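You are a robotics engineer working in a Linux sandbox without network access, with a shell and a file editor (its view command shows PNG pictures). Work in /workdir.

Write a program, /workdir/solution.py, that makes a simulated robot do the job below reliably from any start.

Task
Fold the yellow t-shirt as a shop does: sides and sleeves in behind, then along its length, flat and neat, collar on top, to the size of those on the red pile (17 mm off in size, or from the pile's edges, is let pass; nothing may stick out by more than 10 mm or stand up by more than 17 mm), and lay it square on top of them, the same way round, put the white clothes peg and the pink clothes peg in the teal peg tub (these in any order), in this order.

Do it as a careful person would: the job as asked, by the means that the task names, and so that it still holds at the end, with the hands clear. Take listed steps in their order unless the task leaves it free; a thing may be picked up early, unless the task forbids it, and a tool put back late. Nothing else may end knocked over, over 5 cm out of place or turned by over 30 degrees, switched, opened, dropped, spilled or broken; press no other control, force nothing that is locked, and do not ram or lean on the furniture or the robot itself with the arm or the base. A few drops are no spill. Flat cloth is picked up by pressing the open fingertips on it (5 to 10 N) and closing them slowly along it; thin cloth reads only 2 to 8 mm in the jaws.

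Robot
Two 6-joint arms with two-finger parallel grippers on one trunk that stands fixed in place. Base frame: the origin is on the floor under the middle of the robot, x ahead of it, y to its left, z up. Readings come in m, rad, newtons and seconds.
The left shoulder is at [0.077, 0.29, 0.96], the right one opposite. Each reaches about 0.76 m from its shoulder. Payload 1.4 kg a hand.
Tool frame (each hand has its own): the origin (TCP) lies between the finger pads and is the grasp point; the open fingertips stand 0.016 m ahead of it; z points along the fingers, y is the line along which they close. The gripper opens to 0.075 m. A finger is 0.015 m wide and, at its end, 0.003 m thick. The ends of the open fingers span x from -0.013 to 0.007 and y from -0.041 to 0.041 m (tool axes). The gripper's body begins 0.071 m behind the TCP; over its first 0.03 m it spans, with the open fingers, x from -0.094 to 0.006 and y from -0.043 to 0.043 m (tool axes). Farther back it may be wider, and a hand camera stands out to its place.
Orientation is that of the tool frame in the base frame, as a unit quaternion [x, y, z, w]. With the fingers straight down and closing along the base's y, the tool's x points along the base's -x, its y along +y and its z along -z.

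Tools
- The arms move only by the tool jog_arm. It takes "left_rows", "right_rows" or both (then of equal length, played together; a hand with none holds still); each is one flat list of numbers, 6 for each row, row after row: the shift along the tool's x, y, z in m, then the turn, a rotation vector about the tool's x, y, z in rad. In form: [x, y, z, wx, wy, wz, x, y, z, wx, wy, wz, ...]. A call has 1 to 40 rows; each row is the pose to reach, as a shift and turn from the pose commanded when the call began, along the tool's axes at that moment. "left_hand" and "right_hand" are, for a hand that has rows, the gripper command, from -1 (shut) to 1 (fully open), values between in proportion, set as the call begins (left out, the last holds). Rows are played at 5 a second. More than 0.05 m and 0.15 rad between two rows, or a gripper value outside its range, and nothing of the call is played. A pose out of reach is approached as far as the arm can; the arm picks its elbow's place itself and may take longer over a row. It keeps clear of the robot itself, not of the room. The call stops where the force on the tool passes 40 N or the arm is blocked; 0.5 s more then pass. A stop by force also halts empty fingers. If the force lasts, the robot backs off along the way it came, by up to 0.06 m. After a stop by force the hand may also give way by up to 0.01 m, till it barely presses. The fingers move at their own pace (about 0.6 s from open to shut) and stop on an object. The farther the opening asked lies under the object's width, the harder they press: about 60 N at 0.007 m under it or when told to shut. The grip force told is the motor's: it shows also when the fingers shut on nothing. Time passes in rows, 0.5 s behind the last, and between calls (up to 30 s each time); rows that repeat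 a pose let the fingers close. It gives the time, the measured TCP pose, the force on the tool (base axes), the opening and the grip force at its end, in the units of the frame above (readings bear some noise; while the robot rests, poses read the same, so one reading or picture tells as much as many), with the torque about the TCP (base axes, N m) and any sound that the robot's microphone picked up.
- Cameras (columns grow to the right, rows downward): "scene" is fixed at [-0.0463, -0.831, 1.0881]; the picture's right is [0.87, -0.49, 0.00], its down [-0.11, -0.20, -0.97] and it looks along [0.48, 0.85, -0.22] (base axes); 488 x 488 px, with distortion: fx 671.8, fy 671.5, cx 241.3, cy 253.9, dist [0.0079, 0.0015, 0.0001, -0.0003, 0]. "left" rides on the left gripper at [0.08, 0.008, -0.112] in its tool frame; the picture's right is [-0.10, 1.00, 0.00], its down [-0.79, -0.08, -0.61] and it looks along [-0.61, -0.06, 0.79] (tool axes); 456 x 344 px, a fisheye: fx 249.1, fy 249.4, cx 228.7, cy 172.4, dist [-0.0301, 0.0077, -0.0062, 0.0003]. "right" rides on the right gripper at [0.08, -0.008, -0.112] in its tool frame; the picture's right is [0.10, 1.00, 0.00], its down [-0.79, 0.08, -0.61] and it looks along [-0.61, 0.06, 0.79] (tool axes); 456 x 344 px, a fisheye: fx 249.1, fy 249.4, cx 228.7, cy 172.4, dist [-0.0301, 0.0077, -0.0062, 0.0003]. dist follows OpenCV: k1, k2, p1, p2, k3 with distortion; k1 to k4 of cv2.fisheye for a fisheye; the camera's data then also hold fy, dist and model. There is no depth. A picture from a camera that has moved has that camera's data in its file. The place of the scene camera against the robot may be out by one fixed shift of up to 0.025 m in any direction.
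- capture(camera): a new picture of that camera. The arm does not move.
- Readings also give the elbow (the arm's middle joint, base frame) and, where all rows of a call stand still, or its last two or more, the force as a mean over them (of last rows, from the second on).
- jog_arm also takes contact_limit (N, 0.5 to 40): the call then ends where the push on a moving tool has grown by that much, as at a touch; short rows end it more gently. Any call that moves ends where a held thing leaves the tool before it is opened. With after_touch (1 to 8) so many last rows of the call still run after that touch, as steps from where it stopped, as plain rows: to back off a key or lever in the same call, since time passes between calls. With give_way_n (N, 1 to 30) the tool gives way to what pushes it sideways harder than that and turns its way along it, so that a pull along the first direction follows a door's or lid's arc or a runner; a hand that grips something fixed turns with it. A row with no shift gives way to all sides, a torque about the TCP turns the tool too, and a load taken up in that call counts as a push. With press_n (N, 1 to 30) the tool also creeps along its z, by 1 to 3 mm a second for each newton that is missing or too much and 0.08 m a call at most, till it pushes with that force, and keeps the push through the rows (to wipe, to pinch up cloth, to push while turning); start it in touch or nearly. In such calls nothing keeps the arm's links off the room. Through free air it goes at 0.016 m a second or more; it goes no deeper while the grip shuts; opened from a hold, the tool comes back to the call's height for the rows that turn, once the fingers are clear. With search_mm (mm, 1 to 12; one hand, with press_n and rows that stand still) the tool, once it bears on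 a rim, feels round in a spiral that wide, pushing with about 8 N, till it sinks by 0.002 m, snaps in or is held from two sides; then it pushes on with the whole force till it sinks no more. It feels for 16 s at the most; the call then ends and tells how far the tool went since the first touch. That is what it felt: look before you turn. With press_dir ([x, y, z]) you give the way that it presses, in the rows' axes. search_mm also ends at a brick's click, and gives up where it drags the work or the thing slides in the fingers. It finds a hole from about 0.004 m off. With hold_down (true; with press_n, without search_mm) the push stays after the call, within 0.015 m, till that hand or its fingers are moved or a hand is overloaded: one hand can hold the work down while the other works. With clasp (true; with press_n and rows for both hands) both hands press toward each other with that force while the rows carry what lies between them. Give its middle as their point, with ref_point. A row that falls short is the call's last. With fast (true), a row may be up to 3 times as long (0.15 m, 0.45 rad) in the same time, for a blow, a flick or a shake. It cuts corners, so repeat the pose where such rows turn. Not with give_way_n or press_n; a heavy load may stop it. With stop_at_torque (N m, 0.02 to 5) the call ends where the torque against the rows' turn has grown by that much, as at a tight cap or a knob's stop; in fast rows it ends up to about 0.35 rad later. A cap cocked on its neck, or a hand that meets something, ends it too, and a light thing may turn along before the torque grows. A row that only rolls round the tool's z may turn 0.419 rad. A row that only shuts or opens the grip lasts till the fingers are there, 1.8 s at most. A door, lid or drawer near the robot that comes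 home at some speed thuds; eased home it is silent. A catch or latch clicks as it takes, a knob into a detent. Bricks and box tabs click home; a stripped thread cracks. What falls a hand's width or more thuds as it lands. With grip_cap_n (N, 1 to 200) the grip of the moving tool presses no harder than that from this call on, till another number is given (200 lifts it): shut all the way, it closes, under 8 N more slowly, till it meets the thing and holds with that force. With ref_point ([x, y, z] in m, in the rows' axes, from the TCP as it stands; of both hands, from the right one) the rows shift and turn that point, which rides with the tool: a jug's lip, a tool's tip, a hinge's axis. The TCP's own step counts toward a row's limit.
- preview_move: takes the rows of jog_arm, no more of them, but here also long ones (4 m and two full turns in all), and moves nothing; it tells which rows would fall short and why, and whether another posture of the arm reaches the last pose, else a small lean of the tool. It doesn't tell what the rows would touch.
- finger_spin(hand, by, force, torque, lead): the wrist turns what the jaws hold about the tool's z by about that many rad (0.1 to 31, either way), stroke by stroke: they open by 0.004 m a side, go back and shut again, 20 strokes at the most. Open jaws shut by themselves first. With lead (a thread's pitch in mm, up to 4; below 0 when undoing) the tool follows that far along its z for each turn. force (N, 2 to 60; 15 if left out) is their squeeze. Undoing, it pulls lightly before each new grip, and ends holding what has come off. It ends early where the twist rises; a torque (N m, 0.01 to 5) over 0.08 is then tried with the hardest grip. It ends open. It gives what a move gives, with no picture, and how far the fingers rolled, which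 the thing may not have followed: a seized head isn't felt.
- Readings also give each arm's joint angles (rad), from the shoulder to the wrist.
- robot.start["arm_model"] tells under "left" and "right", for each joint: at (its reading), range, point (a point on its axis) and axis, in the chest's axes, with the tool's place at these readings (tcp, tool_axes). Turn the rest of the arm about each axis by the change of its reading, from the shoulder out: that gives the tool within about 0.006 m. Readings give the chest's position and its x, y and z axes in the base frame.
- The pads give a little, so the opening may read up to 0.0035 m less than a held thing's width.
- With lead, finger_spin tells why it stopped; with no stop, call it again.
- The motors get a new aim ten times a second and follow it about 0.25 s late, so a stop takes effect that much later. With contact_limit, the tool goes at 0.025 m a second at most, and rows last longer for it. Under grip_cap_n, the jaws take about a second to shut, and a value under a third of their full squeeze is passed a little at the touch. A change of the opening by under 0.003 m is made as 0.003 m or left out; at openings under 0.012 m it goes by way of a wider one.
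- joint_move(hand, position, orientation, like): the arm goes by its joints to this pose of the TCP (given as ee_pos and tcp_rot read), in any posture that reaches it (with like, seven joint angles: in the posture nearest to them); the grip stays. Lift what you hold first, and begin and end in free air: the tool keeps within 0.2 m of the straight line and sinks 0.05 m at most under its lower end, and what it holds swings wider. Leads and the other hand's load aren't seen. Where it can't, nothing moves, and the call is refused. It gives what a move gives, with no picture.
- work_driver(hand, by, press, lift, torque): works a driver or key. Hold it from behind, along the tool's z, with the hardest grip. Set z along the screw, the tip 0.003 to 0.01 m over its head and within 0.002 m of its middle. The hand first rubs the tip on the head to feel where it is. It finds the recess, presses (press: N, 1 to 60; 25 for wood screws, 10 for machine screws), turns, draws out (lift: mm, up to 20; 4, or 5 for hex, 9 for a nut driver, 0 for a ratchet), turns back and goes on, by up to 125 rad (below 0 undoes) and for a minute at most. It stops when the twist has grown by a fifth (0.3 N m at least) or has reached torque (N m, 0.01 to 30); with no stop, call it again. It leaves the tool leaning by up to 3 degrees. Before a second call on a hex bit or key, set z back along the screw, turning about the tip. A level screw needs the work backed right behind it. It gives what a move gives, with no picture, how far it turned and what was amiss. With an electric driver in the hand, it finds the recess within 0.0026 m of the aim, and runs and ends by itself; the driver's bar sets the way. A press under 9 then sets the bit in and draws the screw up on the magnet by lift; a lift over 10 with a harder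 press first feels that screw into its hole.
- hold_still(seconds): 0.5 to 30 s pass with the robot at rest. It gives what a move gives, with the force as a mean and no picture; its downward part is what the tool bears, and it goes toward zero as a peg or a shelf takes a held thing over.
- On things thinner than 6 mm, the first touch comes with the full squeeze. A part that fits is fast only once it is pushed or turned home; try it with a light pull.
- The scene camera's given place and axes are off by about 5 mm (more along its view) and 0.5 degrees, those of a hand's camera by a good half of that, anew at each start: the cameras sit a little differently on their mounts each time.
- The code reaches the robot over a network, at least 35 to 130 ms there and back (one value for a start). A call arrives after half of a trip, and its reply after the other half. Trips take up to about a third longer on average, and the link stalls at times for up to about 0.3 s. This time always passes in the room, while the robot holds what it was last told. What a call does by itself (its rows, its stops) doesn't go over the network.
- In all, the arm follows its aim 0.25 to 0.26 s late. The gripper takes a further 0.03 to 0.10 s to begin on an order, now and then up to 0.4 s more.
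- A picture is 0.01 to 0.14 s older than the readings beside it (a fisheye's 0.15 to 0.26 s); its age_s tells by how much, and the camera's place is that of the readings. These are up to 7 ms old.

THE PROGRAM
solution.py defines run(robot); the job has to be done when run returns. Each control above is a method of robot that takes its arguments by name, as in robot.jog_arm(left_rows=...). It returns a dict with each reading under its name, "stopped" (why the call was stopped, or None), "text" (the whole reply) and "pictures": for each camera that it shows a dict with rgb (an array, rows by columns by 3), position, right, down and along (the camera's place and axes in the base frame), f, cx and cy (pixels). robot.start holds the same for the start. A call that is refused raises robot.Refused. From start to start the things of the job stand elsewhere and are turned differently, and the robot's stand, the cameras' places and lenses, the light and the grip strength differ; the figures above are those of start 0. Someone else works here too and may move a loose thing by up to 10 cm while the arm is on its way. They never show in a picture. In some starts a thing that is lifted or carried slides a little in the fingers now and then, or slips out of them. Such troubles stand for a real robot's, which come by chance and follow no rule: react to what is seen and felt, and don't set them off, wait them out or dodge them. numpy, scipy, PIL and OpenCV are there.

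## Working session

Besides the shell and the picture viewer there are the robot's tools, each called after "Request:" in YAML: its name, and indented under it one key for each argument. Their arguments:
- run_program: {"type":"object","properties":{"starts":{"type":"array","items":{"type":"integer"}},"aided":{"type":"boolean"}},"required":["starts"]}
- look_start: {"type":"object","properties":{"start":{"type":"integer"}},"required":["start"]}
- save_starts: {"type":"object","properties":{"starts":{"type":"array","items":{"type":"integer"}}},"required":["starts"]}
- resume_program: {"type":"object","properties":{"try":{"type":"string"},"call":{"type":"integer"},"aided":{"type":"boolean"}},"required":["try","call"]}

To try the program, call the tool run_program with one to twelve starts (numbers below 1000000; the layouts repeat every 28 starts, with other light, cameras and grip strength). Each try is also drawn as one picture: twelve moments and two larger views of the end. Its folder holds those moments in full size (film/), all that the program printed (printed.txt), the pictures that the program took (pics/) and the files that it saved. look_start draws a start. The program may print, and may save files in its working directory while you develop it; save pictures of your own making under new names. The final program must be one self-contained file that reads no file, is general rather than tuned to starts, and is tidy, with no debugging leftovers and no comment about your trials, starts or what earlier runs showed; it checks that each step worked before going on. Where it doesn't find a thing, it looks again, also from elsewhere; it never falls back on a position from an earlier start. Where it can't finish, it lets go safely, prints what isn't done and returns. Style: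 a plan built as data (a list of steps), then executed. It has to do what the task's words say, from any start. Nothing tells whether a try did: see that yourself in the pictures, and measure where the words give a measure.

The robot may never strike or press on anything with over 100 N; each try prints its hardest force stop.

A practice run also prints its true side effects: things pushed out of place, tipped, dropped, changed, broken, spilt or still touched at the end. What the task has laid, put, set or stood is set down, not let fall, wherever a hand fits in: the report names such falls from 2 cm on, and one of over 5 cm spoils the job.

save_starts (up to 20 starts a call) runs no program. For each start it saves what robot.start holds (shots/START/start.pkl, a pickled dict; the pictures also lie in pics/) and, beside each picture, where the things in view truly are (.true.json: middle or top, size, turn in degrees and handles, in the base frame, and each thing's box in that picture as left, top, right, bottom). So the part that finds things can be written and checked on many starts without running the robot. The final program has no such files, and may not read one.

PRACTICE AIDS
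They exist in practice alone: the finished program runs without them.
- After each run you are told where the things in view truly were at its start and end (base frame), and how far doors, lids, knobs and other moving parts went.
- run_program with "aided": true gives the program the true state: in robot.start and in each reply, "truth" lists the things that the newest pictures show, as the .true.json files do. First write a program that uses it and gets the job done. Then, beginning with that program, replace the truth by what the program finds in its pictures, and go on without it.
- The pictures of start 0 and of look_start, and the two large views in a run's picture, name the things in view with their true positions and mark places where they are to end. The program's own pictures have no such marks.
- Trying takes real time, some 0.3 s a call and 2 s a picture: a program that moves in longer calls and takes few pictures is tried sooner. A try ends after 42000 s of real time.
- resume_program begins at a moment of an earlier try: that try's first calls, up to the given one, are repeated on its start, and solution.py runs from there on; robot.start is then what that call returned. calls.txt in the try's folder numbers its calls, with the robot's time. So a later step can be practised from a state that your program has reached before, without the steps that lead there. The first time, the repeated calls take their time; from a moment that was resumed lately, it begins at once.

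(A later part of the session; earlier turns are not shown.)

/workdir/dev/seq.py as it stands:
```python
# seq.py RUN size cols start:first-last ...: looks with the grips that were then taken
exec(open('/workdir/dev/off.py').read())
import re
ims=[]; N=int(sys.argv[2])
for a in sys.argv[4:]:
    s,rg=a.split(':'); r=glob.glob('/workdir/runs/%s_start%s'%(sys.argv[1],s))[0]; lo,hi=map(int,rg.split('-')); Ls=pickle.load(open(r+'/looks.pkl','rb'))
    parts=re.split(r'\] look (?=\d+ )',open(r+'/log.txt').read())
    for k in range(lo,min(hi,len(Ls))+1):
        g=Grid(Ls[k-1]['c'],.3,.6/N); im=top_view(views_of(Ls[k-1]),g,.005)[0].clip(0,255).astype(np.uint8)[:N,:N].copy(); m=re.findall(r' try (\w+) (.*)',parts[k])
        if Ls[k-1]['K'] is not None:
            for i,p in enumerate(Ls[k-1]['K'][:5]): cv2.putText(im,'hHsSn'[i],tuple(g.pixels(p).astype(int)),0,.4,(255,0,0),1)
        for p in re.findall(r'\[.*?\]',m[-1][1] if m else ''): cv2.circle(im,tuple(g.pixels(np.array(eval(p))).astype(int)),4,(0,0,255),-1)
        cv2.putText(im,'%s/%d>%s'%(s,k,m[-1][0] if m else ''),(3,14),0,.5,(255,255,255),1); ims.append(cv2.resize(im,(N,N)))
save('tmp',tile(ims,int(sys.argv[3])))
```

```bash
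cd /workdir; cat src/h_hands.py
```

```text
# ---------------------------------------------------------------- taking hold and letting go

HOLDS_CLOTH = 0.0008
PINCH = Grasp(0.036, 7.0, HOLDS_CLOTH, 0.018, scoop=0.018, berth=0.028)
WIDE_PINCH = Grasp(0.052, 7.0, 0.0014, 0.028, scoop=0.026, berth=0.024)


def worry(margin, scale=0.02):
    """A cost that is 1 with no margin left and fades as the margin grows."""
    return np.logaddexp(0, -margin / scale)**2 / np.log(2)**2


def station(place, height, closing, twist, lean=0.0, tilt=0.8):
    return (*place, height, closing, twist, lean, tilt)


def ways_through(stations, step):
    """Ways through stations (x, y, height, closing, twist, lean, tilt); all hands pass their n-th station together."""
    stations = {arm: np.array(rows, float) for arm, rows in stations.items()}
    lengths = np.max([norm(np.diff(rows * [1, 1, 1, 0.06, 0, 0.08, 0], axis=0)) for rows in stations.values()], 0)
    along = np.r_[0, np.cumsum((lengths + 1e-6) / step)]
    marks = np.linspace(0, along[-1], int(np.ceil(along[-1])) + 1)
    ways = {}
    for arm, rows in stations.items():
        x, y, height, closing, twist, lean, tilt = (np.interp(marks, along, column) for column in rows.T)
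        ways[arm] = Way(np.c_[x, y, TABLE + height], closing, twist, lean, tilt)
    return ways


class Hands:
    """Pinches, carries and lets go."""

    def __init__(self, rig, scene):
        self.rig, self.scene = rig, scene

    def plan(self, options, grasp=PINCH, but=None):
        """The course for the first of these sets of ways that the arms can follow, or None."""
        self.rig.rest(*self.rig.arms)
        for ways in options:
            course = Course(ways, self.scene.blocks(but), grasp)
            if course.sound and (but or self.clears_pegs(course)) and self.rig.allows(course.tracks):
                return course
        return None

    def clears_pegs(self, course):
        spread = 0.0 if course.grasp.slide else course.grasp.opening / 2
        return all(min(peg.gap(way.places).min(), peg.gap(way.places[TOUCH_ROW]) - spread) > 0.012
                   for name, peg in self.scene.things.items() if name in PEGS for way in course.ways)

    def take(self, course):
        """Sets the open fingertips down, presses and shuts them; True if each hand then holds enough."""
        rig, arms, grasp = self.rig, course.arms, course.grasp
        self.scene.shirt_views = []
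        slide = np.linspace(TOUCH_ROW, OPEN_ROW, 1 + round(grasp.slide / 0.008))
        descent = np.r_[TRANSIT_ROWS + 1:OPEN_ROW, TOUCH_ROW, slide]
        pushes = grasp.force * np.r_[np.zeros(len(HOVER_HEIGHTS)), 0.4, np.ones(len(slide))]
        press = 0.0 if grasp.slide else grasp.force
        if (rig.play(course.part(np.r_[:TRANSIT_ROWS + 1]), dict.fromkeys(arms, grasp.opening))
                and rig.play(course.part(descent), push=pushes)
                and rig.play(course.part([OPEN_ROW + 0.5]), dict.fromkeys(arms, grasp.opening / 2), press)
                and rig.play(course.part([HOLD_ROW] * 2), dict.fromkeys(arms, 0.0), press)
                and min(arm.width for arm in arms) >= grasp.least):
            for arm in arms:
                arm.holding = True
            return True
        self.let_go(arms, grasp.opening, grasp.slide)
        return False

    def advance(self, course, row):
        """Plays the course forward or backward to this row; False if the robot broke off."""
        rows = np.linspace(course.row, row, abs(row - course.row) + 1).round().astype(int)
        arrived = len(rows) == 1 or self.rig.play(course.part(rows[1:]))
        off = sum(norm(track - arm.read) for arm, track in course.part(rows).items())
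        course.row = row if arrived else rows[off.argmin()]
        return arrived

    def follow(self, course, row=-1):
        """Goes on along the course as long as all hands hold; True if they still do at this row."""
        for _ in range(3):
            arrived = self.advance(course, row % course.length)
            if min(arm.width for arm in course.arms) < HOLDS_CLOTH:
                break
            if arrived:
                return True
        return False

    def set_down(self, course):
        """Takes whatever is still held to the end of the course, and lets go there."""
        any(self.advance(course, course.length - 1) for _ in range(3))
        self.let_go(course.arms, course.grasp.release, course.grasp.slide, [way.pointing[-1] for way in course.ways])

    def let_go(self, arms, opening, slide=0.0, pointings=(-UP, -UP)):
        """Opens the fingers and draws them out: level by `slide`, along themselves, up and apart.

        Fingers that lean against their wanted `pointings` lie over the cloth; they leave forward and so turn it out.
        """
        ways = {}
        for arm, wanted in zip(arms, pointings):
            arm.holding, (p, tool) = False, arm.aimed_pose()
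            out = unit(UP - wanted) if tool[:2, 2] @ wanted[:2] < -0.1 else -tool[:, 2]
            level = p - np.outer(np.r_[0, 0, 0.015:slide:0.015], unit(tool[:, 2] * [1, 1, 0]))
            away = level[-1] + np.outer([0.006, 0.02, 0.04, 0.05, 0.05], out) * (0.4 if slide else 1.0)
            away += np.c_[np.zeros(5), np.multiply([0, 0, 0, 0.02, 0.06], arm.sign * (len(arms) - 1)),
                          [0, 0.002, 0.015, 0.05, 0.07]]
            ways[arm] = Way.like(np.r_[level, away], tool, np.r_[[0.001] * len(level), 0.002, 0.003, 0.005, 0.01, 0.015])
        self.rig.play(Course(ways, self.scene.blocks(*PEGS)).tracks, dict.fromkeys(arms, opening))
        for arm in arms:
            if not arm.in_step:
                self.rig.recover(arm)
        self.rig.grip(dict.fromkeys(arms, 0.0), 2)
        for arm in [arm for arm in arms if arm.width > HOLDS_CLOTH]:
            self.shake_off(arm)

    def shake_off(self, arm):
        """Shakes the open fingers, ever higher up, till neither their width nor the camera tells of cloth on them."""
        self.rig.rest(arm.partner)
        place = arm.aimed_pose()[0][:2]
        for height in (0.15, 0.22, 0.3, 0.3, 0.3):
            place = arm.within_reach(place, height + 0.15)
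            q = np.clip(arm.joints_for(above(place, height), tool_frame(arm.bearing(place), 0.5)), JOINT_LOW, JOINT_HIGH)
            self.rig.swing({arm: q}, {arm: JAW_OPEN})
            self.rig.play({arm: q + np.outer([1, 1, -1, -1] * 3 + [0], (0.0, 0.06, 0.0, 0.0, 0.12, 0.15))})
            view = self.rig.view_from(arm, np.maximum(q - (0, 0, 0, 1.0, 0, 0), JOINT_LOW))
            if arm.width < HOLDS_CLOTH and Colours(view.image()).shirt[AT_FINGERTIPS].mean() < 0.03:
                return
        raise Trouble("the shirt clings to the fingers")
```

```bash
cd /workdir; grep -n "STOP\|stopped\|!!" runs/069_start397/log.txt | cut -c1-330 | head -12; echo; grep -n "STOP\|stopped" runs/069_start369/log.txt | cut -c1-330 | head; grep -n "be seen" runs/069_start369/log.txt | cut -c1-200 | head -3
```

```text
214:[3082|616|c357]    !! jog_arm ['left hand out of reach, approached as far as the arm can: row 5 (row 5: the arm would meet the other arm; short by 0.004 m and 0.017 rad)']
215:[3100|616|c358]    !! jog_arm ['left hand out of reach, approached as far as the arm can: row 1 (row 1: the arm would meet the other arm; short by 0.015 m and 0.052 rad)']
216:[3119|617|c359]    !! jog_arm ['left hand out of reach, approached as far as the arm can: row 1 (row 1: the arm would meet the other arm; short by 0.016 m and 0.052 rad)']
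547:[7419|1439|c776]    !! jog_arm ['left hand out of reach, approached as far as the arm can: row 6 (row 6: the arm would meet the other arm; short by 0.014 m and 0.07 rad)']
548:[7432|1439|c777]    !! jog_arm ['left hand out of reach, approached as far as the arm can: row 1 (row 1: the arm would meet the other arm; short by 0.021 m and 0.087 rad)']
549:[7444|1440|c778]    !! jog_arm ['left hand out of reach, approached as far as the arm can: row 1 (row 1: the arm would meet the other arm; short by 0.021 m and 0.087 rad)']

141:[1884|479|c311]    !! jog_arm ['stopped in row 5 (left hand): the force on the tool passed its limit at 40 N (the readings are from after the stop); the commanded pose is now the mea'] [1.0, 0.7, -1.1] [-1.09, 0.94, 0.0, 1.75, 1.19, 1.44, -0.26]
24:[149|180|c154] PRINT move the pegs out of the way: the pink peg is not to be seen
```

```bash
cd /workdir; sed -n 206,220p runs/069_start397/log.txt | cut -c1-300; echo; sed -n 540,552p runs/069_start397/log.txt | cut -c1-300; echo; sed -n 134,146p runs/069_start369/log.txt | cut -c1-300
```

```text
[2647|589|c347]   course l 71 200 1.7 
[2711|598|c352]   pinch True [7.5] [[-1.0, 1.0, -2.0]]
[2711|598|c352]   haul l -0.42 cost 16.1 from [-191, -180] 0.74 tw [0.0, -0.6, -0.17] expect [806] 0.165 end [70, -81] 0.001
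[2988|610|c354]   follow True [7.5] [[-1.0, 4.0, -7.0]]
[3040|613|c356] look 15 the_pile 0.028 [0.766, 0.386] h119
[3040|613|c356]   truth [[56, -35], [31, 186], [-116, 148], [-102, -35], [-13, 164], [-23, 62]]
[3040|613|c356] False   seen [-17, -44] area 0.029 cam [-29, 538] hand [45, 1]
[3040|613|c356]   haul l -0.42 cost 0.3 from [45, 1] 0.17 tw [-0.13, -0.07, 0.01] expect [84] 0.023 end [71, -80] -0.004
[3082|616|c357]    !! jog_arm ['left hand out of reach, approached as far as the arm can: row 5 (row 5: the arm would meet the other arm; short by 0.004 m and 0.017 rad)']
[3100|616|c358]    !! jog_arm ['left hand out of reach, approached as far as the arm can: row 1 (row 1: the arm would meet the other arm; short by 0.015 m and 0.052 rad)']
[3119|617|c359]    !! jog_arm ['left hand out of reach, approached as far as the arm can: row 1 (row 1: the arm would meet the other arm; short by 0.016 m and 0.052 rad)']
[3119|617|c359]   follow False [7.3] [[8.0, 20.0, -6.0]]
[3119|617|c359]   open from [7.3]
[3144|622|c362]   RECOVER left
[3144|624|c363] PRINT lay it on the pile: the folded shirt could not be drawn onto the pile

[7212|1421|c771]   pinch True [6.6] [[-2.0, -0.0, -5.0]]
[7212|1421|c771]   haul l -0.49 cost 13.8 from [-171, -163] 0.91 tw [0.0, -0.6, -0.2] expect [771] 0.179 end [70, -80] 0.004
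[7342|1433|c773]   follow True [6.6] [[-2.0, 3.0, -7.0]]
[7388|1436|c775] look 41 the_pile 0.029 [0.772, 0.392] h118
[7388|1436|c775]   truth [[64, -20], [35, 175], [-111, 146], [-77, -45], [-23, 144], [-24, 62]]
[7388|1436|c775] False   seen [-11, -53] area 0.030 cam [-21, 540] hand [45, 1]
[7389|1436|c775]   haul l -0.49 cost 0.3 from [45, 1] 0.18 tw [-0.13, -0.07, -0.0] expect [85] 0.031 end [70, -80] 0.002
[7419|1439|c776]    !! jog_arm ['left hand out of reach, approached as far as the arm can: row 6 (row 6: the arm would meet the other arm; short by 0.014 m and 0.07 rad)']
[7432|1439|c777]    !! jog_arm ['left hand out of reach, approached as far as the arm can: row 1 (row 1: the arm would meet the other arm; short by 0.021 m and 0.087 rad)']
[7444|1440|c778]    !! jog_arm ['left hand out of reach, approached as far as the arm can: row 1 (row 1: the arm would meet the other arm; short by 0.021 m and 0.087 rad)']
[7444|1440|c778]   follow False [6.6] [[4.0, 15.0, -4.0]]
[7444|1440|c778]   open from [6.6]
[7469|1445|c781]   RECOVER left

[1869|469|c307]   lay [0.25, 0.5] 2.64
[1871|473|c308]   course rl 55 680 9.5 r:gap5@54=10 l:gap3@11=5 l:gap5@11=5
[1872|473|c308]   lay [0.262, 0.5] 2.48
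[1872|473|c308]   course rl 56 981 13.2 r:gap5@55=13 r:gap1@55=6 l:gap3@11=5
[1872|473|c308]   lay [0.288, 0.475] 2.64
[1873|473|c308]   course rl 55 425 4.9 l:gap5@11=5 l:gap3@11=5 r:level@11=4
[1875|473|c309]    ?? right hand would fall short: row 5, 6, 7, 8, 9, 10, 11, 12, 13 (row 5: the arm can't take that pose from this posture; short by 0.103 m and 3.473 rad; another posture of 
[1884|479|c311]    !! jog_arm ['stopped in row 5 (left hand): the force on the tool passed its limit at 40 N (the readings are from after the stop); the commanded pose is now the mea'] [1.0, 0.7, -1.1] [-1.09, 0.94, 0.0, 1.75, 1.19, 1.44, -0.26]
[1884|479|c311]   open from [36.0, 36.0]
[1911|483|c314]   RECOVER right
[1912|484|c315]    !! jog_arm ['left hand out of reach, approached as far as the arm can: row 2 (row 2: joint 4 at its end (1 is at the shoulder); short by 0.008 m and 0.0 rad)']
[1913|484|c316]   RECOVER left
[1913|485|c317]   pinch False [0.0, 0.0] [[-14.0, -115.0, 145.0], [4.0, 111.0, 131.0]]
```

```bash
cd /workdir; cat src/c_motion.py
```

```text
# ---------------------------------------------------------------- motion

class Rig:
    """Moves both arms in the base frame, making up for their calibration and friction."""

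    def __init__(self, robot):
        self.robot, self.time = robot, 0.0
        self.left, self.right = Arm("left", robot.start), Arm("right", robot.start)
        self.arms = self.right.partner, self.left.partner = [self.left, self.right]
        self.outlooks = {arm: self.make_outlooks(arm) for arm in self.arms}

    def call(self, control, **arguments):
        """Calls a control and notes its readings; False if the robot refused or broke off."""
        try:
            reply = getattr(self.robot, control)(**arguments)
        except self.robot.Refused:
            return False
        self.time = reply["time_s"]
        for arm in self.arms:
            arm.update(reply)
        return not reply["stopped"] and "out of reach" not in reply["text"]

    def get_in_step(self, arm, *postures):
        """An absolute move to the first posture that the robot accepts, after which the commanded pose is known."""
        for q in postures:
            p, tool = forward(arm.base, q)
            arm.way = np.sign(q - arm.read)
            if self.call("joint_move", hand=arm.side, position=(p - TIP_AHEAD * tool[:, 2]).tolist(),
                         orientation=Rotation.from_matrix(tool).as_quat().tolist()):
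                arm.aim, arm.command, arm.in_step = q.copy(), q.copy(), True
                return
        raise Trouble(f"the {arm.side} arm is stuck")

    def recover(self, arm):
        """After a call that broke off: up into free air and back in step."""
        p, tool = forward(arm.base, arm.read)
        away = 0.04 * UP * (p[2] < TABLE + 0.12) + 0.02 * unit(forward(arm.base, arm.rest_joints())[0] - p)
        rows = [float(x) for share in (0.7, 1.4) for x in (*(share * tool.T @ away), 0, 0, 0)]
        self.call("jog_arm", **{arm.side + "_rows": rows})
        self.get_in_step(arm, np.clip(arm.read, JOINT_LOW + 0.05, JOINT_HIGH - 0.05), arm.rest_joints())

    @staticmethod
    def commands(arm, track, pushes):
        """Joint commands that lead the track by the friction and press down with the given forces."""
        way, last, out = arm.way, arm.aim, []
        for q, push in zip(track, pushes):
            way = np.clip(way + (q - last) / 0.004, -1, 1)
            points, axes, tool = skeleton(arm.base, q)
            torque = np.cross(axes, points[5] + tool @ TIP - points) @ (-push * UP)
            out.append(q + JOINT_LAG * way + torque / JOINT_STIFFNESS)
            last = q
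        return np.clip(out, JOINT_LOW - [0, 0, 0.08, 0.03, 0.03, 0.04], JOINT_HIGH + 0.035), way

    def play(self, tracks, jaws=None, push=0.0, settle=0):
        """Plays joint tracks of equal length; False if the robot broke them off."""
        count = len(next(iter(tracks.values())))
        plans, ways = {}, {}
        for arm, track in tracks.items():
            commands, ways[arm] = self.commands(arm, track, np.broadcast_to(push, count))
            plans[arm] = [arm.command, *commands, *[commands[-1]] * settle]
        longest, i = 0.0, 1
        while i < len(plans[arm]):
            size = max(self.row_size(a, plan[i - 1], plan[i]) for a, plan in plans.items())
            if size > 2.9:
                for plan in plans.values():
                    plan.insert(i, (plan[i - 1] + plan[i]) / 2)
            else:
                longest, i = max(longest, size), i + 1
        for first in range(1, i, 40):
            call = {"fast": True} if longest > 0.98 else {}
            for arm, plan in plans.items():
                call[arm.side + "_rows"] = self.rows(arm, plan[first - 1], plan[first:first + 40])
                if jaws and arm in jaws:
                    arm.jaw = jaws[arm]
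                    call[arm.side + "_hand"] = float(np.clip(2 * arm.jaw / JAW_OPEN - 1, -1, 1))
            if not self.call("jog_arm", **call):
                for arm in plans:
                    arm.aim, arm.command, arm.in_step = arm.read.copy(), arm.read.copy(), False
                return False
        for arm, plan in plans.items():
            arm.aim, arm.command, arm.way = np.array(tracks[arm][-1]), plan[-1], ways[arm]
        return True

    def allows(self, tracks):
        """Asks the robot whether it would follow these tracks."""
        call = {}
        for arm, track in tracks.items():
            commands = self.commands(arm, track, np.zeros(len(track)))[0]
            call[arm.side + "_rows"] = self.rows(arm, arm.command, commands[::-1 - len(track) // 40][::-1])
        try:
            return "would meet" not in self.robot.preview_move(**call)["text"]
        except self.robot.Refused:
            return True

    @staticmethod
    def rows(arm, origin, commands):
        p0, tool0 = forward(arm.base, origin)
        rows = []
        for q in commands:
            p, tool = forward(arm.base, q)
            rows += [*(tool0.T @ (p - p0 - TIP_AHEAD * (tool[:, 2] - tool0[:, 2]))), *turn_of(tool0.T @ tool)]
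        return [float(x) for x in rows]

    def row_size(self, arm, q0, q1):
        row = self.rows(arm, q0, [q1])
        return max(norm(row[:3]) / 0.05, norm(row[3:]) / 0.15)

    def swing(self, goals, jaws=None, settle=0, floor=0.1):
        """Moves by the joints through free air, keeping the fingertips `floor` above the table on the way."""
        count = int(max(np.ceil(abs((q - arm.aim) * [1, 1, 1, 0.7, 0.7, 0.6]).max() / 0.2) for arm, q in goals.items()))
        count = max(count, 1)
        tracks = {}
        for arm, goal in goals.items():
            tracks[arm] = [arm.aim + (goal - arm.aim) * i / count for i in range(1, count + 1)]
            for q in tracks[arm][:-1]:
                while forward(arm.base, q)[0][2] < TABLE + floor and q[1] > -0.9:
                    q[1] -= 0.03
        if not self.play(tracks, jaws, settle=settle):
            for arm in goals:
                self.recover(arm)

    def grip(self, jaws, rows=3, push=0.0):
        return self.play({arm: [arm.aim] * rows for arm in jaws}, jaws, push)

    def rest(self, *arms):
        goals = {arm: arm.rest_joints() for arm in arms if abs(arm.rest_joints() - arm.aim).max() > 0.02}
        if goals:
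            self.swing(goals)

    def snap(self, arm):
        return View(arm, np.array(self.robot.capture(camera=arm.side)["pictures"][arm.side]["rgb"]))

    def view_from(self, arm, q):
        self.swing({arm: q}, {arm: 0.0}, settle=2)
        if arm.width > 0.004:
            self.grip({arm: 0.0}, 2)
        return self.snap(arm)

    @staticmethod
    def make_outlooks(arm):
        """Postures well above the table to look from, with the camera's place and axes in each."""
        postures = np.random.default_rng(1).uniform([-1.2, -0.5, 0.5, 0.3, -0.8, -1.8], [1.2, 1.3, 2.0, 1.48, 0.8, 1.8],
                                                    (7000, 6))
        kept = []
        for q in postures:
            p, tool = forward(arm.base, q)
            if p[2] > TABLE + 0.17 and 0.22 < p[0] < 0.7 and tool[2, 2] < -0.5 and -0.1 < p[1] * arm.sign < 0.48:
                kept.append((q, p + tool @ arm.mount[0], tool @ arm.mount[1]))
        return [np.array(column) for column in zip(*kept)]

    def outlook_quality(self, arm, points):
        """For each outlook and point, how sharply and how squarely the point is seen past the other arm."""
        _, places, axes = self.outlooks[arm]
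        offsets = points - places[:, None]
        at = np.clip(arm.lens.pixels(offsets @ axes), 0, [455, 343]).astype(int)
        clear = ndimage.binary_erosion(clear_pixels(arm.side, True), iterations=6)
        balls = bodies(arm.partner.base, arm.partner.aim)[3] - places[:, None]
        along = np.maximum(unit(offsets) @ balls.transpose(0, 2, 1), 0)
        hidden = (norm(balls)[:, None]**2 - along**2 < BALLS**2).any(-1)
        return (clear[at[..., 1], at[..., 0]] & ~hidden) * abs(offsets[..., 2])**3 / norm(offsets)**4

    def free_outlooks(self, arm):
        """Parks the other arm unless it holds something, and tells which outlooks can be reached past it."""
        other = arm.partner
        if not other.holding:
            self.rest(other)
        balls = bodies(arm.base, np.linspace(arm.rest_joints(), self.outlooks[arm][0], 3)[1:])[3]
        gaps = norm(balls[..., None, :] - bodies(other.base, other.aim)[3]) - BALLS - BALLS[:, None]
        return gaps.min((0, 2, 3)) > 0.05

    def look_at(self, arm, places, count):
        """`count` views that together show these places on the table best."""
        quality = self.free_outlooks(arm)[:, None] * self.outlook_quality(arm, on_plane(places, 0.0))
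        chosen = []
        for _ in range(3 * count):
            chosen = chosen[1:] if len(chosen) == count else chosen
            had = quality[chosen].max(0) if chosen else 0.0
            chosen.append(np.log(np.maximum(quality, had) + 0.01 * quality + 0.05).sum(1).argmax())
        postures = sorted(self.outlooks[arm][0][chosen], key=lambda q: abs(q - arm.aim).max())
        return [self.view_from(arm, np.clip(q - arm.joint_error(q), JOINT_LOW, JOINT_HIGH)) for q in postures]

    def look_round(self, arm, places, count):
        """Views of these places from `count` different sides, taken as they are asked for."""
        self.rest(arm.partner)
        postures, cameras, _ = self.outlooks[arm]
        merit = np.log(self.outlook_quality(arm, on_plane(places, 0.02)) + 0.05).sum(1)
        for _ in range(count):
            best = merit.argmax()
            merit[norm(cameras - cameras[best]) < 0.09] = -np.inf
            yield self.view_from(arm, np.clip(postures[best] - arm.joint_error(postures[best]), JOINT_LOW, JOINT_HIGH))

    def by_distance(self, place):
        return sorted(self.arms, key=lambda arm: (arm.holding, arm.distance(place)))
```

```bash
cd /workdir; cat src/k_fold.py; grep -n -B7 "folded neatly" runs/069_start369/log.txt | cut -c1-220 | head -60
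```

```text
# ---------------------------------------------------------------- folding

STRIP_WIDTH, HEM_WIDTH = 0.17, 0.154
FIRST_FOLD = np.array([HALF_BODY - HEM_FLAP, FOLD_LINE])
LANDING, DRIFT, PIVOT = {1: 0.31, -1: 0.297}, 0.01, 0.13
SLEEVE_ROOT, SLEEVE_SLANT = np.array([-0.085, 0.413]), -0.7
OFF_SIZE, STICKING_OUT, STANDING_UP, FLAT_PACKET = 0.017, 0.01, 0.017, 0.026
PATIENCE = 6000.0
STRIP_AREA = list(itertools.product(np.linspace(-0.14, 0.13, 6), np.linspace(-0.03, 0.47, 10)))


class Strip:
    """The shirt with its sides `folded` in: its frame, at the middle of the hem, and its width along its length."""

    def __init__(self, outline, frame, folded):
        for _ in range(2):
            x, y = frame.local(outline.points).T
            facing = (outline.normals @ frame.axes.T)[:, 0] * (abs(y - 0.2) < 0.18)
            slant, middle = np.mean([np.polyfit(y[side * facing > 0.7], x[side * facing > 0.7] - side * STRIP_WIDTH / 2, 1)
                                     for side in folded], 0)
            frame = Frame(frame(middle, np.median(y[(abs(x - middle) < 0.07) & (y < 0.2)])), frame.turn - slant)
        self.frame, self.points = frame, frame.local(outline.points)
        x, y = self.points.T
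        self.length = y.max()
        self.sides = np.array([[pick(x[abs(y - share * self.length) < 0.015]) for pick in (min, max)]
                               for share in np.linspace(0.08, 0.85, 6)])
        self.widths = np.diff(self.sides)[:, 0]
        self.collar = frame.local(outline.find(COLLAR)[0](HALF_COLLAR[-1]))

    def farthest(self, *outward):
        return self.points[(self.points @ outward).argmax()]


class Folder:
    """Folds the spread shirt."""

    def __init__(self, rig, scene, hands, eyes, spreader):
        self.rig, self.scene, self.hands, self.eyes, self.spreader = rig, scene, hands, eyes, spreader
        self.frame, self.packet, self.lines = None, None, FIRST_FOLD

    def take(self, options, grasp):
        """Takes hold of the cloth for the first of the ways that can be followed."""
        course = self.hands.plan(options, grasp)
        if course is None:
            raise Trouble("the shirt is out of reach")
        if not self.hands.take(course):
            raise Miss("the fingers did not get hold of the shirt")
        return course

    def move(self, options, grasp=PINCH):
        course = self.take(options, grasp)
        held = self.hands.follow(course)
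        self.hands.set_down(course)
        if not held:
            raise Trouble("the shirt slipped out of the fingers")
        return course

    def strip(self, *folded):
        strip = Strip(self.eyes.look(0.008).outline, self.frame, folded)
        self.frame = self.spreader.strip = strip.frame
        return strip

    def fold_first_side(self):
        """Hangs the shirt by the line of the fold and lays it face down, the side on top."""
        sight = self.eyes.look()
        open_side = sight.open_side()
        grips = open_side and dict(zip(self.rig.arms, sight.line_grips(open_side, self.lines)))
        if not grips or not any(self.spreader.hang(grips, folding_lay(taut(*grips.values())), grasp)
                                for grasp in (WIDE_PINCH, PINCH)):
            self.spreader.shunned.append(self.spreader.laid)
            raise Trouble("the line of the first fold is out of reach")
        if not self.first_side_neat():
            self.spreader.done.append("twist")
            raise Trouble("the first side is not folded neatly")

    def first_side_neat(self):
        """Measures the first fold; where it is far off, the next one will be aimed the other way."""
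        sight = self.eyes.look()
        self.frame = sight.outline.find(OPEN_HALF)[0]
        if sight.shows(OPEN_HALF, self.frame) < 0.65 or sight.face_up(self.frame):
            return False
        strip = self.strip(1)
        off = np.clip([strip.sides[:2, 0].mean() + HALF_BODY, strip.collar[0]], -0.022, 0.022)
        self.lines = np.clip(self.lines + 0.8 * (off - off.clip(-0.008, 0.008)), FIRST_FOLD - 0.018, FIRST_FOLD + 0.015)
        askew = max(abs(strip.collar[0]), abs(strip.sides[:3] - (-HALF_BODY, STRIP_WIDTH / 2)).max())
        return askew < 0.02 and strip.farthest(-1.0, 0.1)[0] < -0.213

    def turn_in(self, held, goal, closing, rise):
        """Turns the held point over the second fold, on a low arc."""
        frame = self.frame
        arc = ((0, -0.003, 0.8), (0.03, 0.015, 0.8), (0.3, rise, 0.6), (0.7, rise, 0.3), (1, 0.005 + 0.3 * rise, 0.15))
        stations = [station(frame(held + (goal - held) * share), height, frame.turn + closing * (1 - 2 * share), 0.3,
                            -share, tilt) for share, height, tilt in arc]
        self.move(ways_through({arm: stations}, 0.02) for arm in self.rig.arms)

    def fold_second_side(self):
        held = self.strip(1).farthest(-1.0, -1.0) + (0.024, 0.012)
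        self.turn_in(held, (STRIP_WIDTH - 2 * HEM_WIDTH - held[0], held[1] + 0.006), 0.0, 0.035)

    def fold_second_sleeve(self):
        """The hem has drawn the sleeve inward; laid at its own slant, it draws that pleat out again."""
        tip = self.strip(1).farthest(-1.0, 0.1)
        goal = SLEEVE_ROOT + norm(tip - SLEEVE_ROOT) * heading(SLEEVE_SLANT)
        self.turn_in(tip + (PINCH_DEPTH, 0.0), goal - (PINCH_DEPTH, 0.0), 0.6, 0.07)
        self.scene.shirt = self.frame(STRIP_AREA)
        if abs(self.strip(-1, 1).widths - STRIP_WIDTH).max() > 0.028:
            raise Trouble("the second side is not folded neatly")

    def tow_line(self, tow):
        """The strip's frame, swung round by as little as keeps the fold on the table after this tow."""
        swung = (Frame(self.frame(0.0, PIVOT), self.frame.turn + veer) for veer in np.arange(0, 0.36, 0.05))
        return max((Frame(frame(0.0, -PIVOT), frame.turn) for frame in swung),
                   key=lambda frame: min(self.scene.survey.margin(frame(0.09, tow + 0.15)), -0.012))

    def collar_ways(self, strip, near, tow, slant):
        frames, stations = [strip.frame] * 2 + [self.tow_line(tow)] * 6, {}
        for arm, side, first in ((near.partner, -1, 1), (near, 1, slant)):
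            x, top = strip.farthest(0.85 * side, 0.5) + 0.03 * heading(-ALONG - 0.7 * side)
            end = tow + LANDING[side] - top
            arc = ((top, -0.003, first, 0, 0.8), (top + 0.015, 0.02, first, 0, 0.8), (top + 0.045, 0.035, first, 0, 0.8),
                   (top + tow - 0.01, 0.07, 1, 0, 0.8), (top + tow - 0.04, 0.09, 0.6, 0, 0.8),
                   (tow + 0.235, 0.09, -0.4, -0.3, 0.8), (end + 0.07, 0.07, -1, -0.7, 0.5), (end, 0.024, -1, -1.0, 0.25))
            stations[arm] = [station(frame(x + DRIFT * max(-askew, 0), y), height, frame.turn - ALONG - 0.7 * side * askew,
                                     0.25, lean, tilt) for frame, (y, height, askew, lean, tilt) in zip(frames, arc)]
        return ways_through(stations, np.array([20, 22, 22, 20, 25, 25, 18]) / 1000)

    def fold_length(self):
        """Draws the strip straight by its shoulders and turns them over onto the hem."""
        strip, frame = self.strip(-1, 1), self.frame
        options = (self.collar_ways(strip, near, tow, slant) for near in self.rig.arms[::-1] for slant in (1, 2)
                   for tow in np.arange(0.11, 0.38, 0.02) if near.spare_reach(frame(0.08, tow - 0.04), 0.03) > 0.03)
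        course = self.move(options, WIDE_PINCH)
        self.spreader.strip = None
        shoulders = np.mean([way.places[-1, :2] for way in course.ways], 0)
        self.measure(Frame(shoulders + 0.06 * frame.up, frame.turn + np.pi), 0.0)

    def leeway(self):
        """The share of the tolerances that may be used: a margin is kept while there is time to fold the shirt anew."""
        return np.interp(self.rig.time / PATIENCE, (0.3, 0.7, 1.0), (0.88, 1.0, 1.25))

    def measure(self, expected, height):
        self.scene.shirt = disc(expected.origin, 0.19)
        sight = self.eyes.look(height + 0.015)
        packet = self.packet = Packet(sight.outline, expected.turn)
        if abs(packet.size - FOLDED).max() > 0.025 or packet.bulge > (self.leeway() + 0.5) * STICKING_OUT:
            raise Trouble("the folded shirt is not of the pile's size")
        if (norm(sight.print - packet.frame(0.0, -0.035)) < 0.045).sum() * sight.outline.grid.cell**2 < 6e-4:
            raise Trouble("the front of the folded shirt does not lie on top")
        return packet


99-[1241|346|c241] STEP fold in the first side
100-[1242|346|c241]   lay [0.375, 0.675] 3.04
101-[1245|350|c242]   course lr 45 173 1.2 
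102-[1272|356|c247]   pinch True [4.0, 1.8] [[4.0, 3.0, 3.0], [1.0, -3.0, 6.0]]
103-[1360|363|c248]   follow True [3.2, 1.7] [[3.0, 0.0, 2.0], [2.0, 2.0, 4.0]]
104-[1360|363|c248]   open from [3.2, 1.7]
105-[1390|376|c257] look 7 first_side 0.106 [0.403, 0.468] h26
106:[1390|376|c257] PRINT fold in the first side: the first side is not folded neatly
--
262-[4062|829|c499] STEP fold in the first side
263-[4064|829|c499]   lay [0.375, 0.675] 3.04
264-[4067|833|c500]   course lr 45 210 1.1 
265-[4112|840|c505]   pinch True [3.0, 2.0] [[4.0, 3.0, 4.0], [-6.0, 1.0, 4.0]]
266-[4210|847|c506]   follow True [2.8, 1.9] [[2.0, 1.0, 1.0], [2.0, 0.0, 3.0]]
267-[4210|847|c506]   open from [2.8, 1.9]
268-[4244|860|c515] look 23 first_side 0.101 [0.396, 0.46] h32
269:[4244|860|c515] PRINT fold in the first side: the first side is not folded neatly
--
426-[5656|1130|c660] STEP fold in the first side
427-[5658|1130|c660]   lay [0.375, 0.675] 3.04
428-[5661|1134|c661]   course lr 45 166 1.2 
429-[5698|1141|c666]   pinch True [2.5, 2.5] [[3.0, 5.0, 3.0], [-1.0, -0.0, 5.0]]
430-[5769|1148|c667]   follow True [2.5, 2.4] [[2.0, -1.0, 2.0], [2.0, 3.0, 5.0]]
431-[5769|1148|c667]   open from [2.5, 2.4]
432-[5794|1161|c676] look 33 first_side 0.104 [0.396, 0.459] h31
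433:[5794|1161|c676] PRINT fold in the first side: the first side is not folded neatly
--
478-[6630|1314|c758]   lay [0.375, 0.675] 3.04
479-[6633|1319|c759]   course lr 46 215 1.2 
480-[6635|1319|c760]    ?? right hand would fall short: row 12, 13, 15 (row 12: the arm is stretched; short by 0.053 m and 5.219 rad; another posture of the arm reaches the last pose)
481-[6679|1326|c764]   pinch True [3.0, 1.9] [[4.0, -2.0, 3.0], [-5.0, -3.0, 5.0]]
482-[6755|1334|c765]   follow True [2.8, 1.9] [[0.0, -3.0, 0.0], [2.0, 3.0, 5.0]]
483-[6755|1334|c765]   open from [2.8, 1.9]
484-[6779|1346|c774] look 39 first_side 0.104 [0.399, 0.46] h28
485:[6779|1346|c774] PRINT fold in the first side: the first side is not folded neatly
```

```bash
cd /workdir; python3 dev/seq.py 069 380 4 369:6-7 369:22-23 369:32-33 369:38-39; grep -n -A3 "STEP fold in the first side" runs/069_start397/log.txt | grep "lay \[" | cut -c1-100; grep -n "first_side" runs/069_start397/log.txt | cut -c1-100;  grep -n -B9 "length: the shirt is out of reach" runs/069_start397/log.txt | cut -c1-150 | head -34
```

```text
91-[1232|333|c217]   lay [0.375, 0.675] 3.04
168-[1820|468|c279]   lay [0.375, 0.675] 3.04
315-[4641|888|c498]   lay [0.375, 0.675] 3.04
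372-[5649|1051|c585]   lay [0.375, 0.675] 3.04
500-[6644|1287|c697]   lay [0.375, 0.675] 3.04
96:[1402|365|c233] look 7 first_side 0.103 [0.398, 0.459] h29
173:[2032|501|c295] look 11 first_side 0.105 [0.391, 0.456] h29
321:[4866|920|c514] look 25 first_side 0.102 [0.394, 0.472] h27
378:[5785|1083|c601] look 30 first_side 0.105 [0.41, 0.462] h33
505:[6792|1320|c713] look 37 first_side 0.107 [0.406, 0.454] h26
140-[1628|411|c264]   course rl 48 102831 148.8 r:py@47=149 r:px@47=52 r:pz@47=33
141-[1629|411|c264]   course rl 49 73967 131.1 r:py@48=131 r:px@48=47 r:pz@48=30
142-[1629|411|c264]   course rl 50 50988 113.5 r:py@49=114 r:px@49=42 r:pz@49=27
143-[1630|411|c264]   course rl 51 33170 96.0 r:py@50=96 r:px@50=36 r:pz@50=24
144-[1630|411|c264]   course rl 52 20257 78.8 r:py@51=79 r:px@51=30 r:pz@51=21
145-[1631|411|c264]   course rl 53 13747 66.4 r:py@52=66 r:px@52=28 r:pz@52=18
146-[1632|411|c264]   course rl 55 8388 53.5 r:py@54=53 r:px@54=24 r:pz@54=15
147-[1633|411|c264]   course rl 56 5791 42.0 r:py@55=42 r:px@55=20 r:pz@55=12
148-[1633|411|c264]   course rl 57 3801 31.9 r:py@56=32 r:px@56=16 arm5@55=10
149:[1633|411|c264] PRINT fold it along its length: the shirt is out of reach
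--
422-[6007|1128|c632]   course rl 48 106032 148.1 r:py@47=148 r:px@47=55 r:pz@47=34
423-[6007|1128|c632]   course rl 49 76849 130.7 r:py@48=131 r:px@48=50 r:pz@48=30
424-[6008|1128|c632]   course rl 49 52140 113.3 r:py@48=113 r:px@48=45 r:pz@48=27
425-[6009|1128|c632]   course rl 50 34311 96.4 r:py@49=96 r:px@49=40 r:pz@49=24
426-[6009|1128|c632]   course rl 51 21251 79.6 r:py@50=80 r:px@50=34 r:pz@50=20
427-[6010|1128|c632]   course rl 52 13737 66.0 r:py@51=66 r:px@51=29 r:pz@51=18
428-[6011|1128|c632]   course rl 54 8725 53.9 r:py@53=54 r:px@53=25 r:pz@53=15
429-[6012|1128|c632]   course rl 55 5634 42.7 r:py@54=43 r:px@54=21 r:pz@54=13
430-[6012|1128|c632]   course rl 57 3569 33.2 r:py@56=33 r:px@56=17 r:pz@56=10
431:[6012|1128|c632] PRINT fold it along its length: the shirt is out of reach
```

View /workdir/pics/tmp.png

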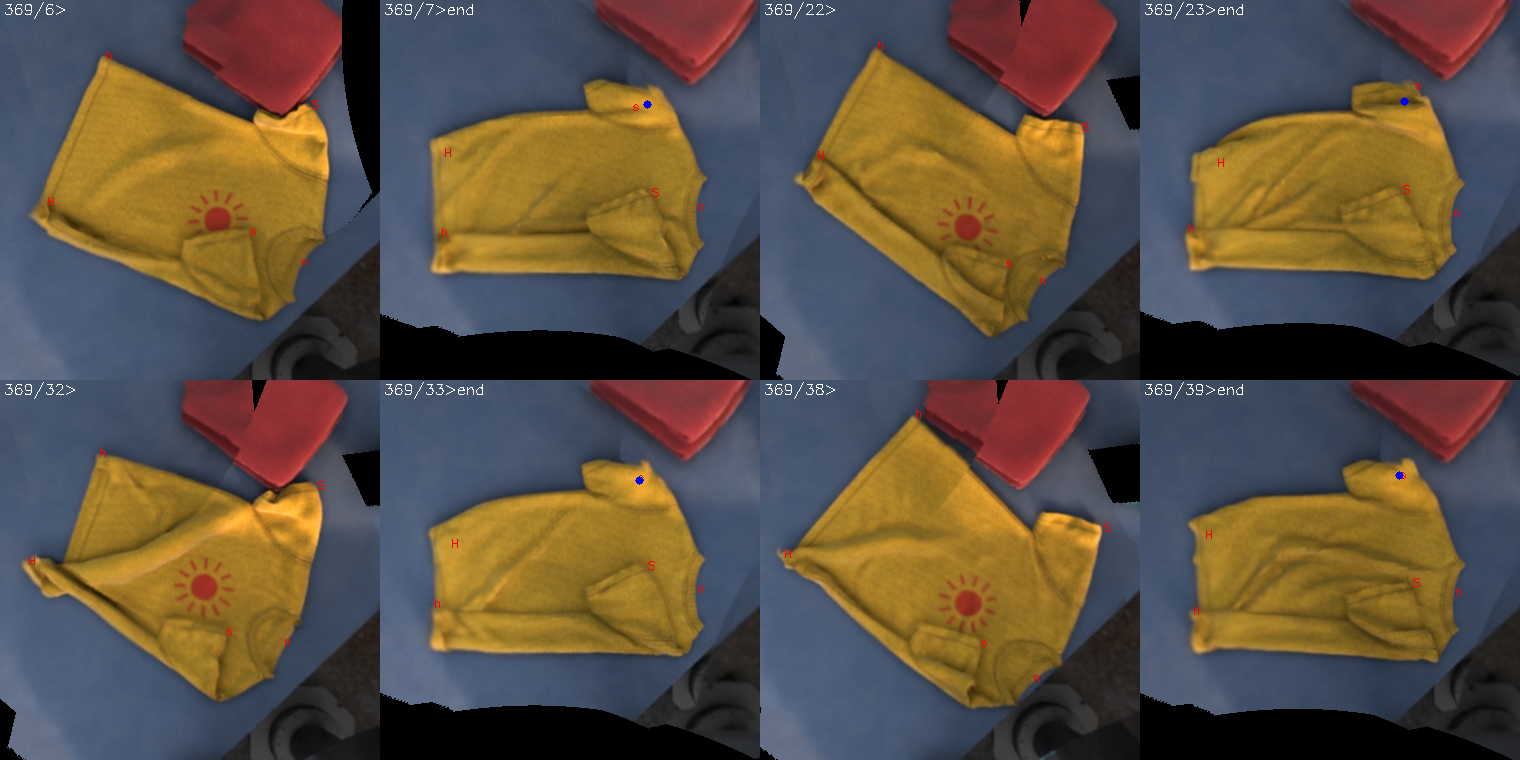

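```bash
cd /workdir; sed -n 1,20p src/j_spread.py; sed -n 50,232p src/j_spread.py
```

```text
# ---------------------------------------------------------------- spreading the shirt

ALONG, OVERRUN, CAST, MOST_LAYS = np.pi / 2, 0.035, 0.12, 24


class Lay:
    """A way to hang the shirt up and draw it out over the table, along the x of a frame.

    In that frame, `held` tells what each hand holds and `cloth` what the shirt covers in the end. The steps that follow
    need `pinches` (hand, place, closing, twist), `reaches` (hand, place) and `room` (places). The hands end at `height`.
    A shirt that hangs `by_side` is cast outward as the sleeve lands, and the left hand lags till the hem has landed too.
    """

    def __init__(self, held, cloth, height, pinches, reaches=(), room=(), by_side=False):
        self.hands = {side: np.subtract(place, (OVERRUN, 0.0)) for side, place in held.items()}
        self.pinches, self.reaches, self.room, self.touchdown = pinches, reaches, room, np.subtract(min(cloth), (0.08, 0.0))
        self.height, self.by_side, self.rim = height, by_side, Line(cloth + cloth[:1], 0.045)
        self.cloth = np.r_[cloth, self.rim.points, [np.mean(cloth, 0)]]
        self.depth = np.mean([place[0] for place in held.values()]) - min(cloth)[0]
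        self.travel = np.array([self.depth + 0.05, 0.0])
        for _ in range(5 if len(cost) else 0):
            frame = spots[cost.argmin()]
            cost[(norm(spots.origin - frame.origin) < 0.03) & (abs(wrap(spots.turn - frame.turn)) < 0.13)] = np.inf
            yield frame

    def ways(self, grips, frame, level, middle):
        """Up from this `level`, where the shirt has its `middle`, then down and along the table."""
        taken = np.array([grip.place for grip in grips.values()])
        ends = np.array([frame(self.hands[arm.side]) for arm in grips])
        starts = ends - self.travel @ frame.axes
        for i, arm in enumerate(grips):
            starts += arm.within_reach(starts[i], self.depth + 0.03) - starts[i]
        turn = wrap(angle_of(ends[0] - ends[-1]) - angle_of(taken[0] - taken[-1]))
        turned_over = (middle - taken.mean(0)) @ heading(frame.turn - turn) > 0
        top, twist, stations = starts.mean(0) + CAST * self.by_side * frame.across, 0.4 if len(grips) == 2 else 9.0, {}
        for (arm, grip), start, end in zip(grips.items(), starts, ends):
            offsets = grip.place - taken.mean(0), rot_z(-turn)[:2, :2] @ (start - starts.mean(0))
            rows = [station(grip.place, level + height, grip.closing, grip.twist) for height in (-0.003, 0.05)]
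            for share, height in ((0.25, 0.65 * self.depth), (0.6, self.depth + 0.03), (1.0, self.depth + 0.035)):
                place = (1 - share) * taken.mean(0) + share * top
                place += rot_z(share * turn)[:2, :2] @ ((1 - share) * offsets[0] + share * offsets[1])
                rows.append(station(place, height, grip.closing + share * turn, twist))
            most_lag = (0.06 if turned_over else 0.15) * (self.by_side and arm.side == "left")
            lag = np.clip(arm.spare_reach(start + 0.14 * frame.across, self.depth - 0.13) - 0.015, 0, most_lag)
            laying = [(start, self.depth + 0.015), (start + (0.04 - 0.3 * lag) * frame.across, self.depth - 0.03),
                      (start + (0.14 - lag, 1.3 * lag**2) @ frame.axes, self.depth - 0.13), (end - 0.11 * frame.across, 0.065),
                      (end - 0.04 * frame.across, 0.016 + self.height), (end, self.height)]
            stations[arm] = rows + [station(place, height, grip.closing + turn, twist) for place, height in laying]
        return ways_through(stations, np.array([25, 48, 48, 48, 48, 40, 40, 40, 22, 11]) / 1000)


def one_hand_lay(side, toward="right"):
    cloth = [(0.0, 0.0), (-0.15, 0.04), (-0.3, 0.08), (-0.45, 0.08), (-0.51, 0.0), (-0.45, -0.08), (-0.3, -0.08),
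             (-0.15, -0.04)]
    other = "left" if toward == "right" else "right"
    return Lay({side: (0.02, 0.0)}, cloth, 0.015,
               [(toward, (-0.02, 0.0), 0.0, 1.0)] + [(other, (-0.47, y), 0.0, 0.7) for y in (-0.06, 0.06)])


def heap_lay(side):
    cloth = [(0.05, -0.1), (0.05, 0.1), (-0.3, 0.13), (-0.3, -0.13)]
    return Lay({side: (0.02, 0.0)}, cloth, 0.015, [("left", (-0.3, 0.0), 0.0, 1.0)])


def diagonal_lay(span):
    cloth = [(0.0, 0.0), (-0.13, 0.02), (-0.22, 0.07), (-0.28, 0.15), (-0.3, 0.25), (-0.295, 0.38), (0.0, span)]
    return Lay({"right": (0.02, 0.0), "left": (0.02, span)}, cloth, 0.035,
               [("right", (-0.28, 0.23), 0.0, 0.7), ("right", (-0.14, 0.03), 1.0, 0.7), ("left", (0.0, span), 0.0, 2.0),
                ("left", (-0.29, 0.37), 0.0, 2.0)])


def hem_lay(span):
    cloth = [(0.0, HALF_BODY), (-0.31, 0.2), (-0.43, 0.07), (-0.43, -0.07), (-0.31, -0.2), (0.0, -HALF_BODY)]
    return Lay({"right": (0.02, span / 2), "left": (0.02, -span / 2)}, cloth, 0.012,
               [("right", (-0.37, 0.13), 0.0, 0.4), ("left", (-0.02, 0.14), 0.8, 0.8)])


def side_lay(shoulder, hem, edge, *needs):
    cloth = [(edge, 0.4), (0.05, 0.437), (-0.125, 0.437), (-0.24, 0.311), (-0.159, 0.0), (edge, 0.0)]
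    return Lay({"right": shoulder, "left": hem}, cloth, 0.012, *needs, by_side=True)


FOLD_LINE, HEM_FLAP = 0.112, 0.039
BEFORE_FOLDING = ([("right", (-FOLD_LINE, 0.39), ALONG, 0.4), ("left", (HEM_FLAP - HALF_BODY, 0.02), ALONG, 0.4)], [],
                  [(-FOLD_LINE, 0.475)])


def folding_lay(span):
    return side_lay((0.112, span + 0.016), (0.102, 0.016), 0.095,
                    [("left", (-0.226, 0.313), 0.6, 0.5), ("left", (-0.147, 0.014), 0.0, 0.9),
                     ("right", (0.08, 0.38), 0.9, 0.4)], [("right", (0.08, y)) for y in (0.14, 0.62)],
                    [(0.11, 0.42), *((-0.11, y) for y in (0.1, 0.2, 0.3, 0.4)), (-0.16, 0.48)])


def taut(hem, shoulder):
    """How far apart the hands keep these grips so that the cloth between them hangs smooth."""
    return max(norm(shoulder.place - hem.place), 0.35) + 0.02


class Spreader:
    """Hangs the shirt up and lays it out, again and again, till it lies flat and face up."""

    def __init__(self, rig, scene, hands, eyes, pegs):
        self.rig, self.scene, self.hands, self.eyes, self.pegs = rig, scene, hands, eyes, pegs
        self.done, self.missed, self.shunned, self.laid, self.strip = [None], [], [], None, None

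    def hang(self, grips, lay, grasp=PINCH):
        """Does one lay; False if the arms cannot reach, or have missed the cloth there twice."""
        spot = np.mean([grip.place for grip in grips.values()], 0)
        if sum(norm(spot - missed) < 0.025 for missed in self.missed) > 1:
            return False
        grips = {arm: grip.suited_to(arm) for arm, grip in grips.items()}
        level = self.scene.level([grip.place - out * heading(grip.closing) for grip in grips.values()
                                  for out in (0.0, grasp.opening)])
        if level is None or min(arm.spare_pinch(grip.place, 0.0, 2.0) for arm, grip in grips.items()) < -0.05:
            return False
        frames = lay.frames(self.scene, {arm.side: arm for arm in self.rig.arms})
        for frame in sorted(frames, key=lambda spot: sum(norm(spot.origin - other.origin) < 0.02 for other in self.shunned if other)):
            course = self.hands.plan([lay.ways(grips, frame, level, self.scene.shirt.mean(0))], grasp)
            if course:
                if not self.hands.take(course):
                    self.missed.append(spot)
                    raise Miss("the fingers did not get hold of the shirt")
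                self.laid, self.missed = frame if self.hands.follow(course) else None, []
                self.hands.set_down(course)
                self.scene.shirt = frame(lay.rim.widened(0.04))
                return True
        return False

    def side_move(self, hem, shoulder):
        lay = side_lay((0.125, taut(hem, shoulder) + 0.016), (0.13, 0.016), 0.145, *BEFORE_FOLDING)
        return "side", {self.rig.right: shoulder, self.rig.left: hem}, lay

    def side_moves(self, sight, frame, hems):
        """Ways to take a side by its hem and its shoulder. Taking the side x < 0 turns the shirt over."""
        last, open_side = self.done[-1], sight.open_side()
        sides = (1, -1) if sight.face_up(frame) else (-1, 1)
        if last == "ends":
            sides = (sight.plainer_side(frame),)
        elif last == "side":
            sides = (-1,) if open_side else ()
        if open_side and sides[0] == -1:
            hem, shoulder = sight.line_grips(open_side, (0.122, 0.122))
            yield from (self.side_move(grip, shoulder) for grip in (sight.hem_grip(open_side[0], -1), hem) if grip)
        for (x, y), side in itertools.product(((0.13, 0.398), (0.165, 0.378), (0.105, 0.41)), sides):
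            if hems[side] and (sight.shows_shoulder(frame, side) or last == "hem"):
                yield self.side_move(hems[side], sight.grip_near(frame(side * x, y), 0.4))
        if self.strip:
            yield self.side_move(sight.grip_near(self.strip(-0.13, -0.04), 0.8), sight.grip_near(self.strip(-0.085, 0.42), 0.4))

    def middle_moves(self, sight):
        for arm, share in itertools.product(self.rig.by_distance(sight.outline.centre), (0.0, 0.4, 0.65, 0.8, 0.95)):
            place = (1 - share) * sight.outline.centre + share * sight.grip_near(arm.base[:2], 0.0).place
            closing = arm.bearing(place) + ALONG
            yield "middle", {arm: Grip(place + PINCH.scoop * heading(closing), closing, 0.6)}, heap_lay(arm.side)

    def moves(self, sight):
        """What could be done after the last lays, the most promising first: its name, the grips and the lay."""
        (left, right), last, frame = self.rig.arms, self.done[-1], sight.pose()
        known = sight.outline.area > 0.078 and sight.shows(WHOLE_SHIRT, frame) > 0.3
        hems = {side: sight.hem_grip(frame, side) if known else None for side in (1, -1)}
        if not known and self.scene.things["pile"].gap(sight.outline.centre) < 0:
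            yield from self.middle_moves(sight)
        if last != "twist" and not set(self.done[-6:]) <= {"side", "fold"}:
            yield from self.side_moves(sight, frame, hems)
        if all(hems.values()) and last != "hem" and sight.shows(CORNERS[1] + CORNERS[-1], frame) > 0.55:
            corners = sorted(hems.values(), key=lambda grip: grip.place @ (0.5, 1.0))
            yield "hem", dict(zip((right, left), corners)), hem_lay(norm(corners[0].place - corners[1].place) + 0.01)
        top = (0.0, 0.0) if last in ("end", "middle") else (2.0, 0.2) if last in ("ends", "hem") else (0.8, -0.3)
        lowest = sight.grip_far_from(sight.outline.centre if self.laid is None else self.laid(top))
        ends = sorted([lowest, sight.grip_far_from(lowest.place)], key=lambda grip: grip.place[1])
        span = norm(ends[0].place - ends[1].place)
        if last == "end" and span > 0.37:
            yield "ends", {right: ends[0], left: ends[1]}, diagonal_lay(span + 0.02)
        corner = last in ("ends", "hem") and hems[sight.plainer_side(frame)]
        by_sleeve = last not in ("end", "ends", "middle") or known and frame.local(lowest.place)[1] > 0.25
        if not by_sleeve and self.done[-6:] == ["end", "ends"] * 3 and self.done.count("ends") % 2:
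            corner, by_sleeve = None, True
            lowest = sight.grip_beyond(lowest.place, *(self.laid or frame)([(0.0, 0.0), (0.0, 0.48)]))
        for grip, toward in ((corner, "left"), (lowest, "right" if by_sleeve else "left")):
            yield from (("end", {arm: grip}, one_hand_lay(arm.side, toward)) for arm in self.rig.arms if grip)
        for arm in self.rig.arms:
            yield "end", {arm: sight.grip_near(arm.base[:2] + (0.35, 0.0), 1.0)}, one_hand_lay(arm.side)
        yield from self.middle_moves(sight)

    def spread(self):
        for _ in range(MOST_LAYS):
            sight = self.eyes.look()
            self.pegs.clear_away(*self.pegs.strays(sight))
            open_side = self.done[-1] == "side" and sight.open_side()
            if open_side and sight.face_up(open_side[1]):
                self.done.append("fold")
                return
            try:
                self.done.append(next(name for name, grips, lay in self.moves(sight) if self.hang(grips, lay)))
            except StopIteration:
                raise Trouble("the shirt is out of reach") from None
            except Miss:
                continue
            self.strip = None
        raise Trouble("the shirt could not be spread out")
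```

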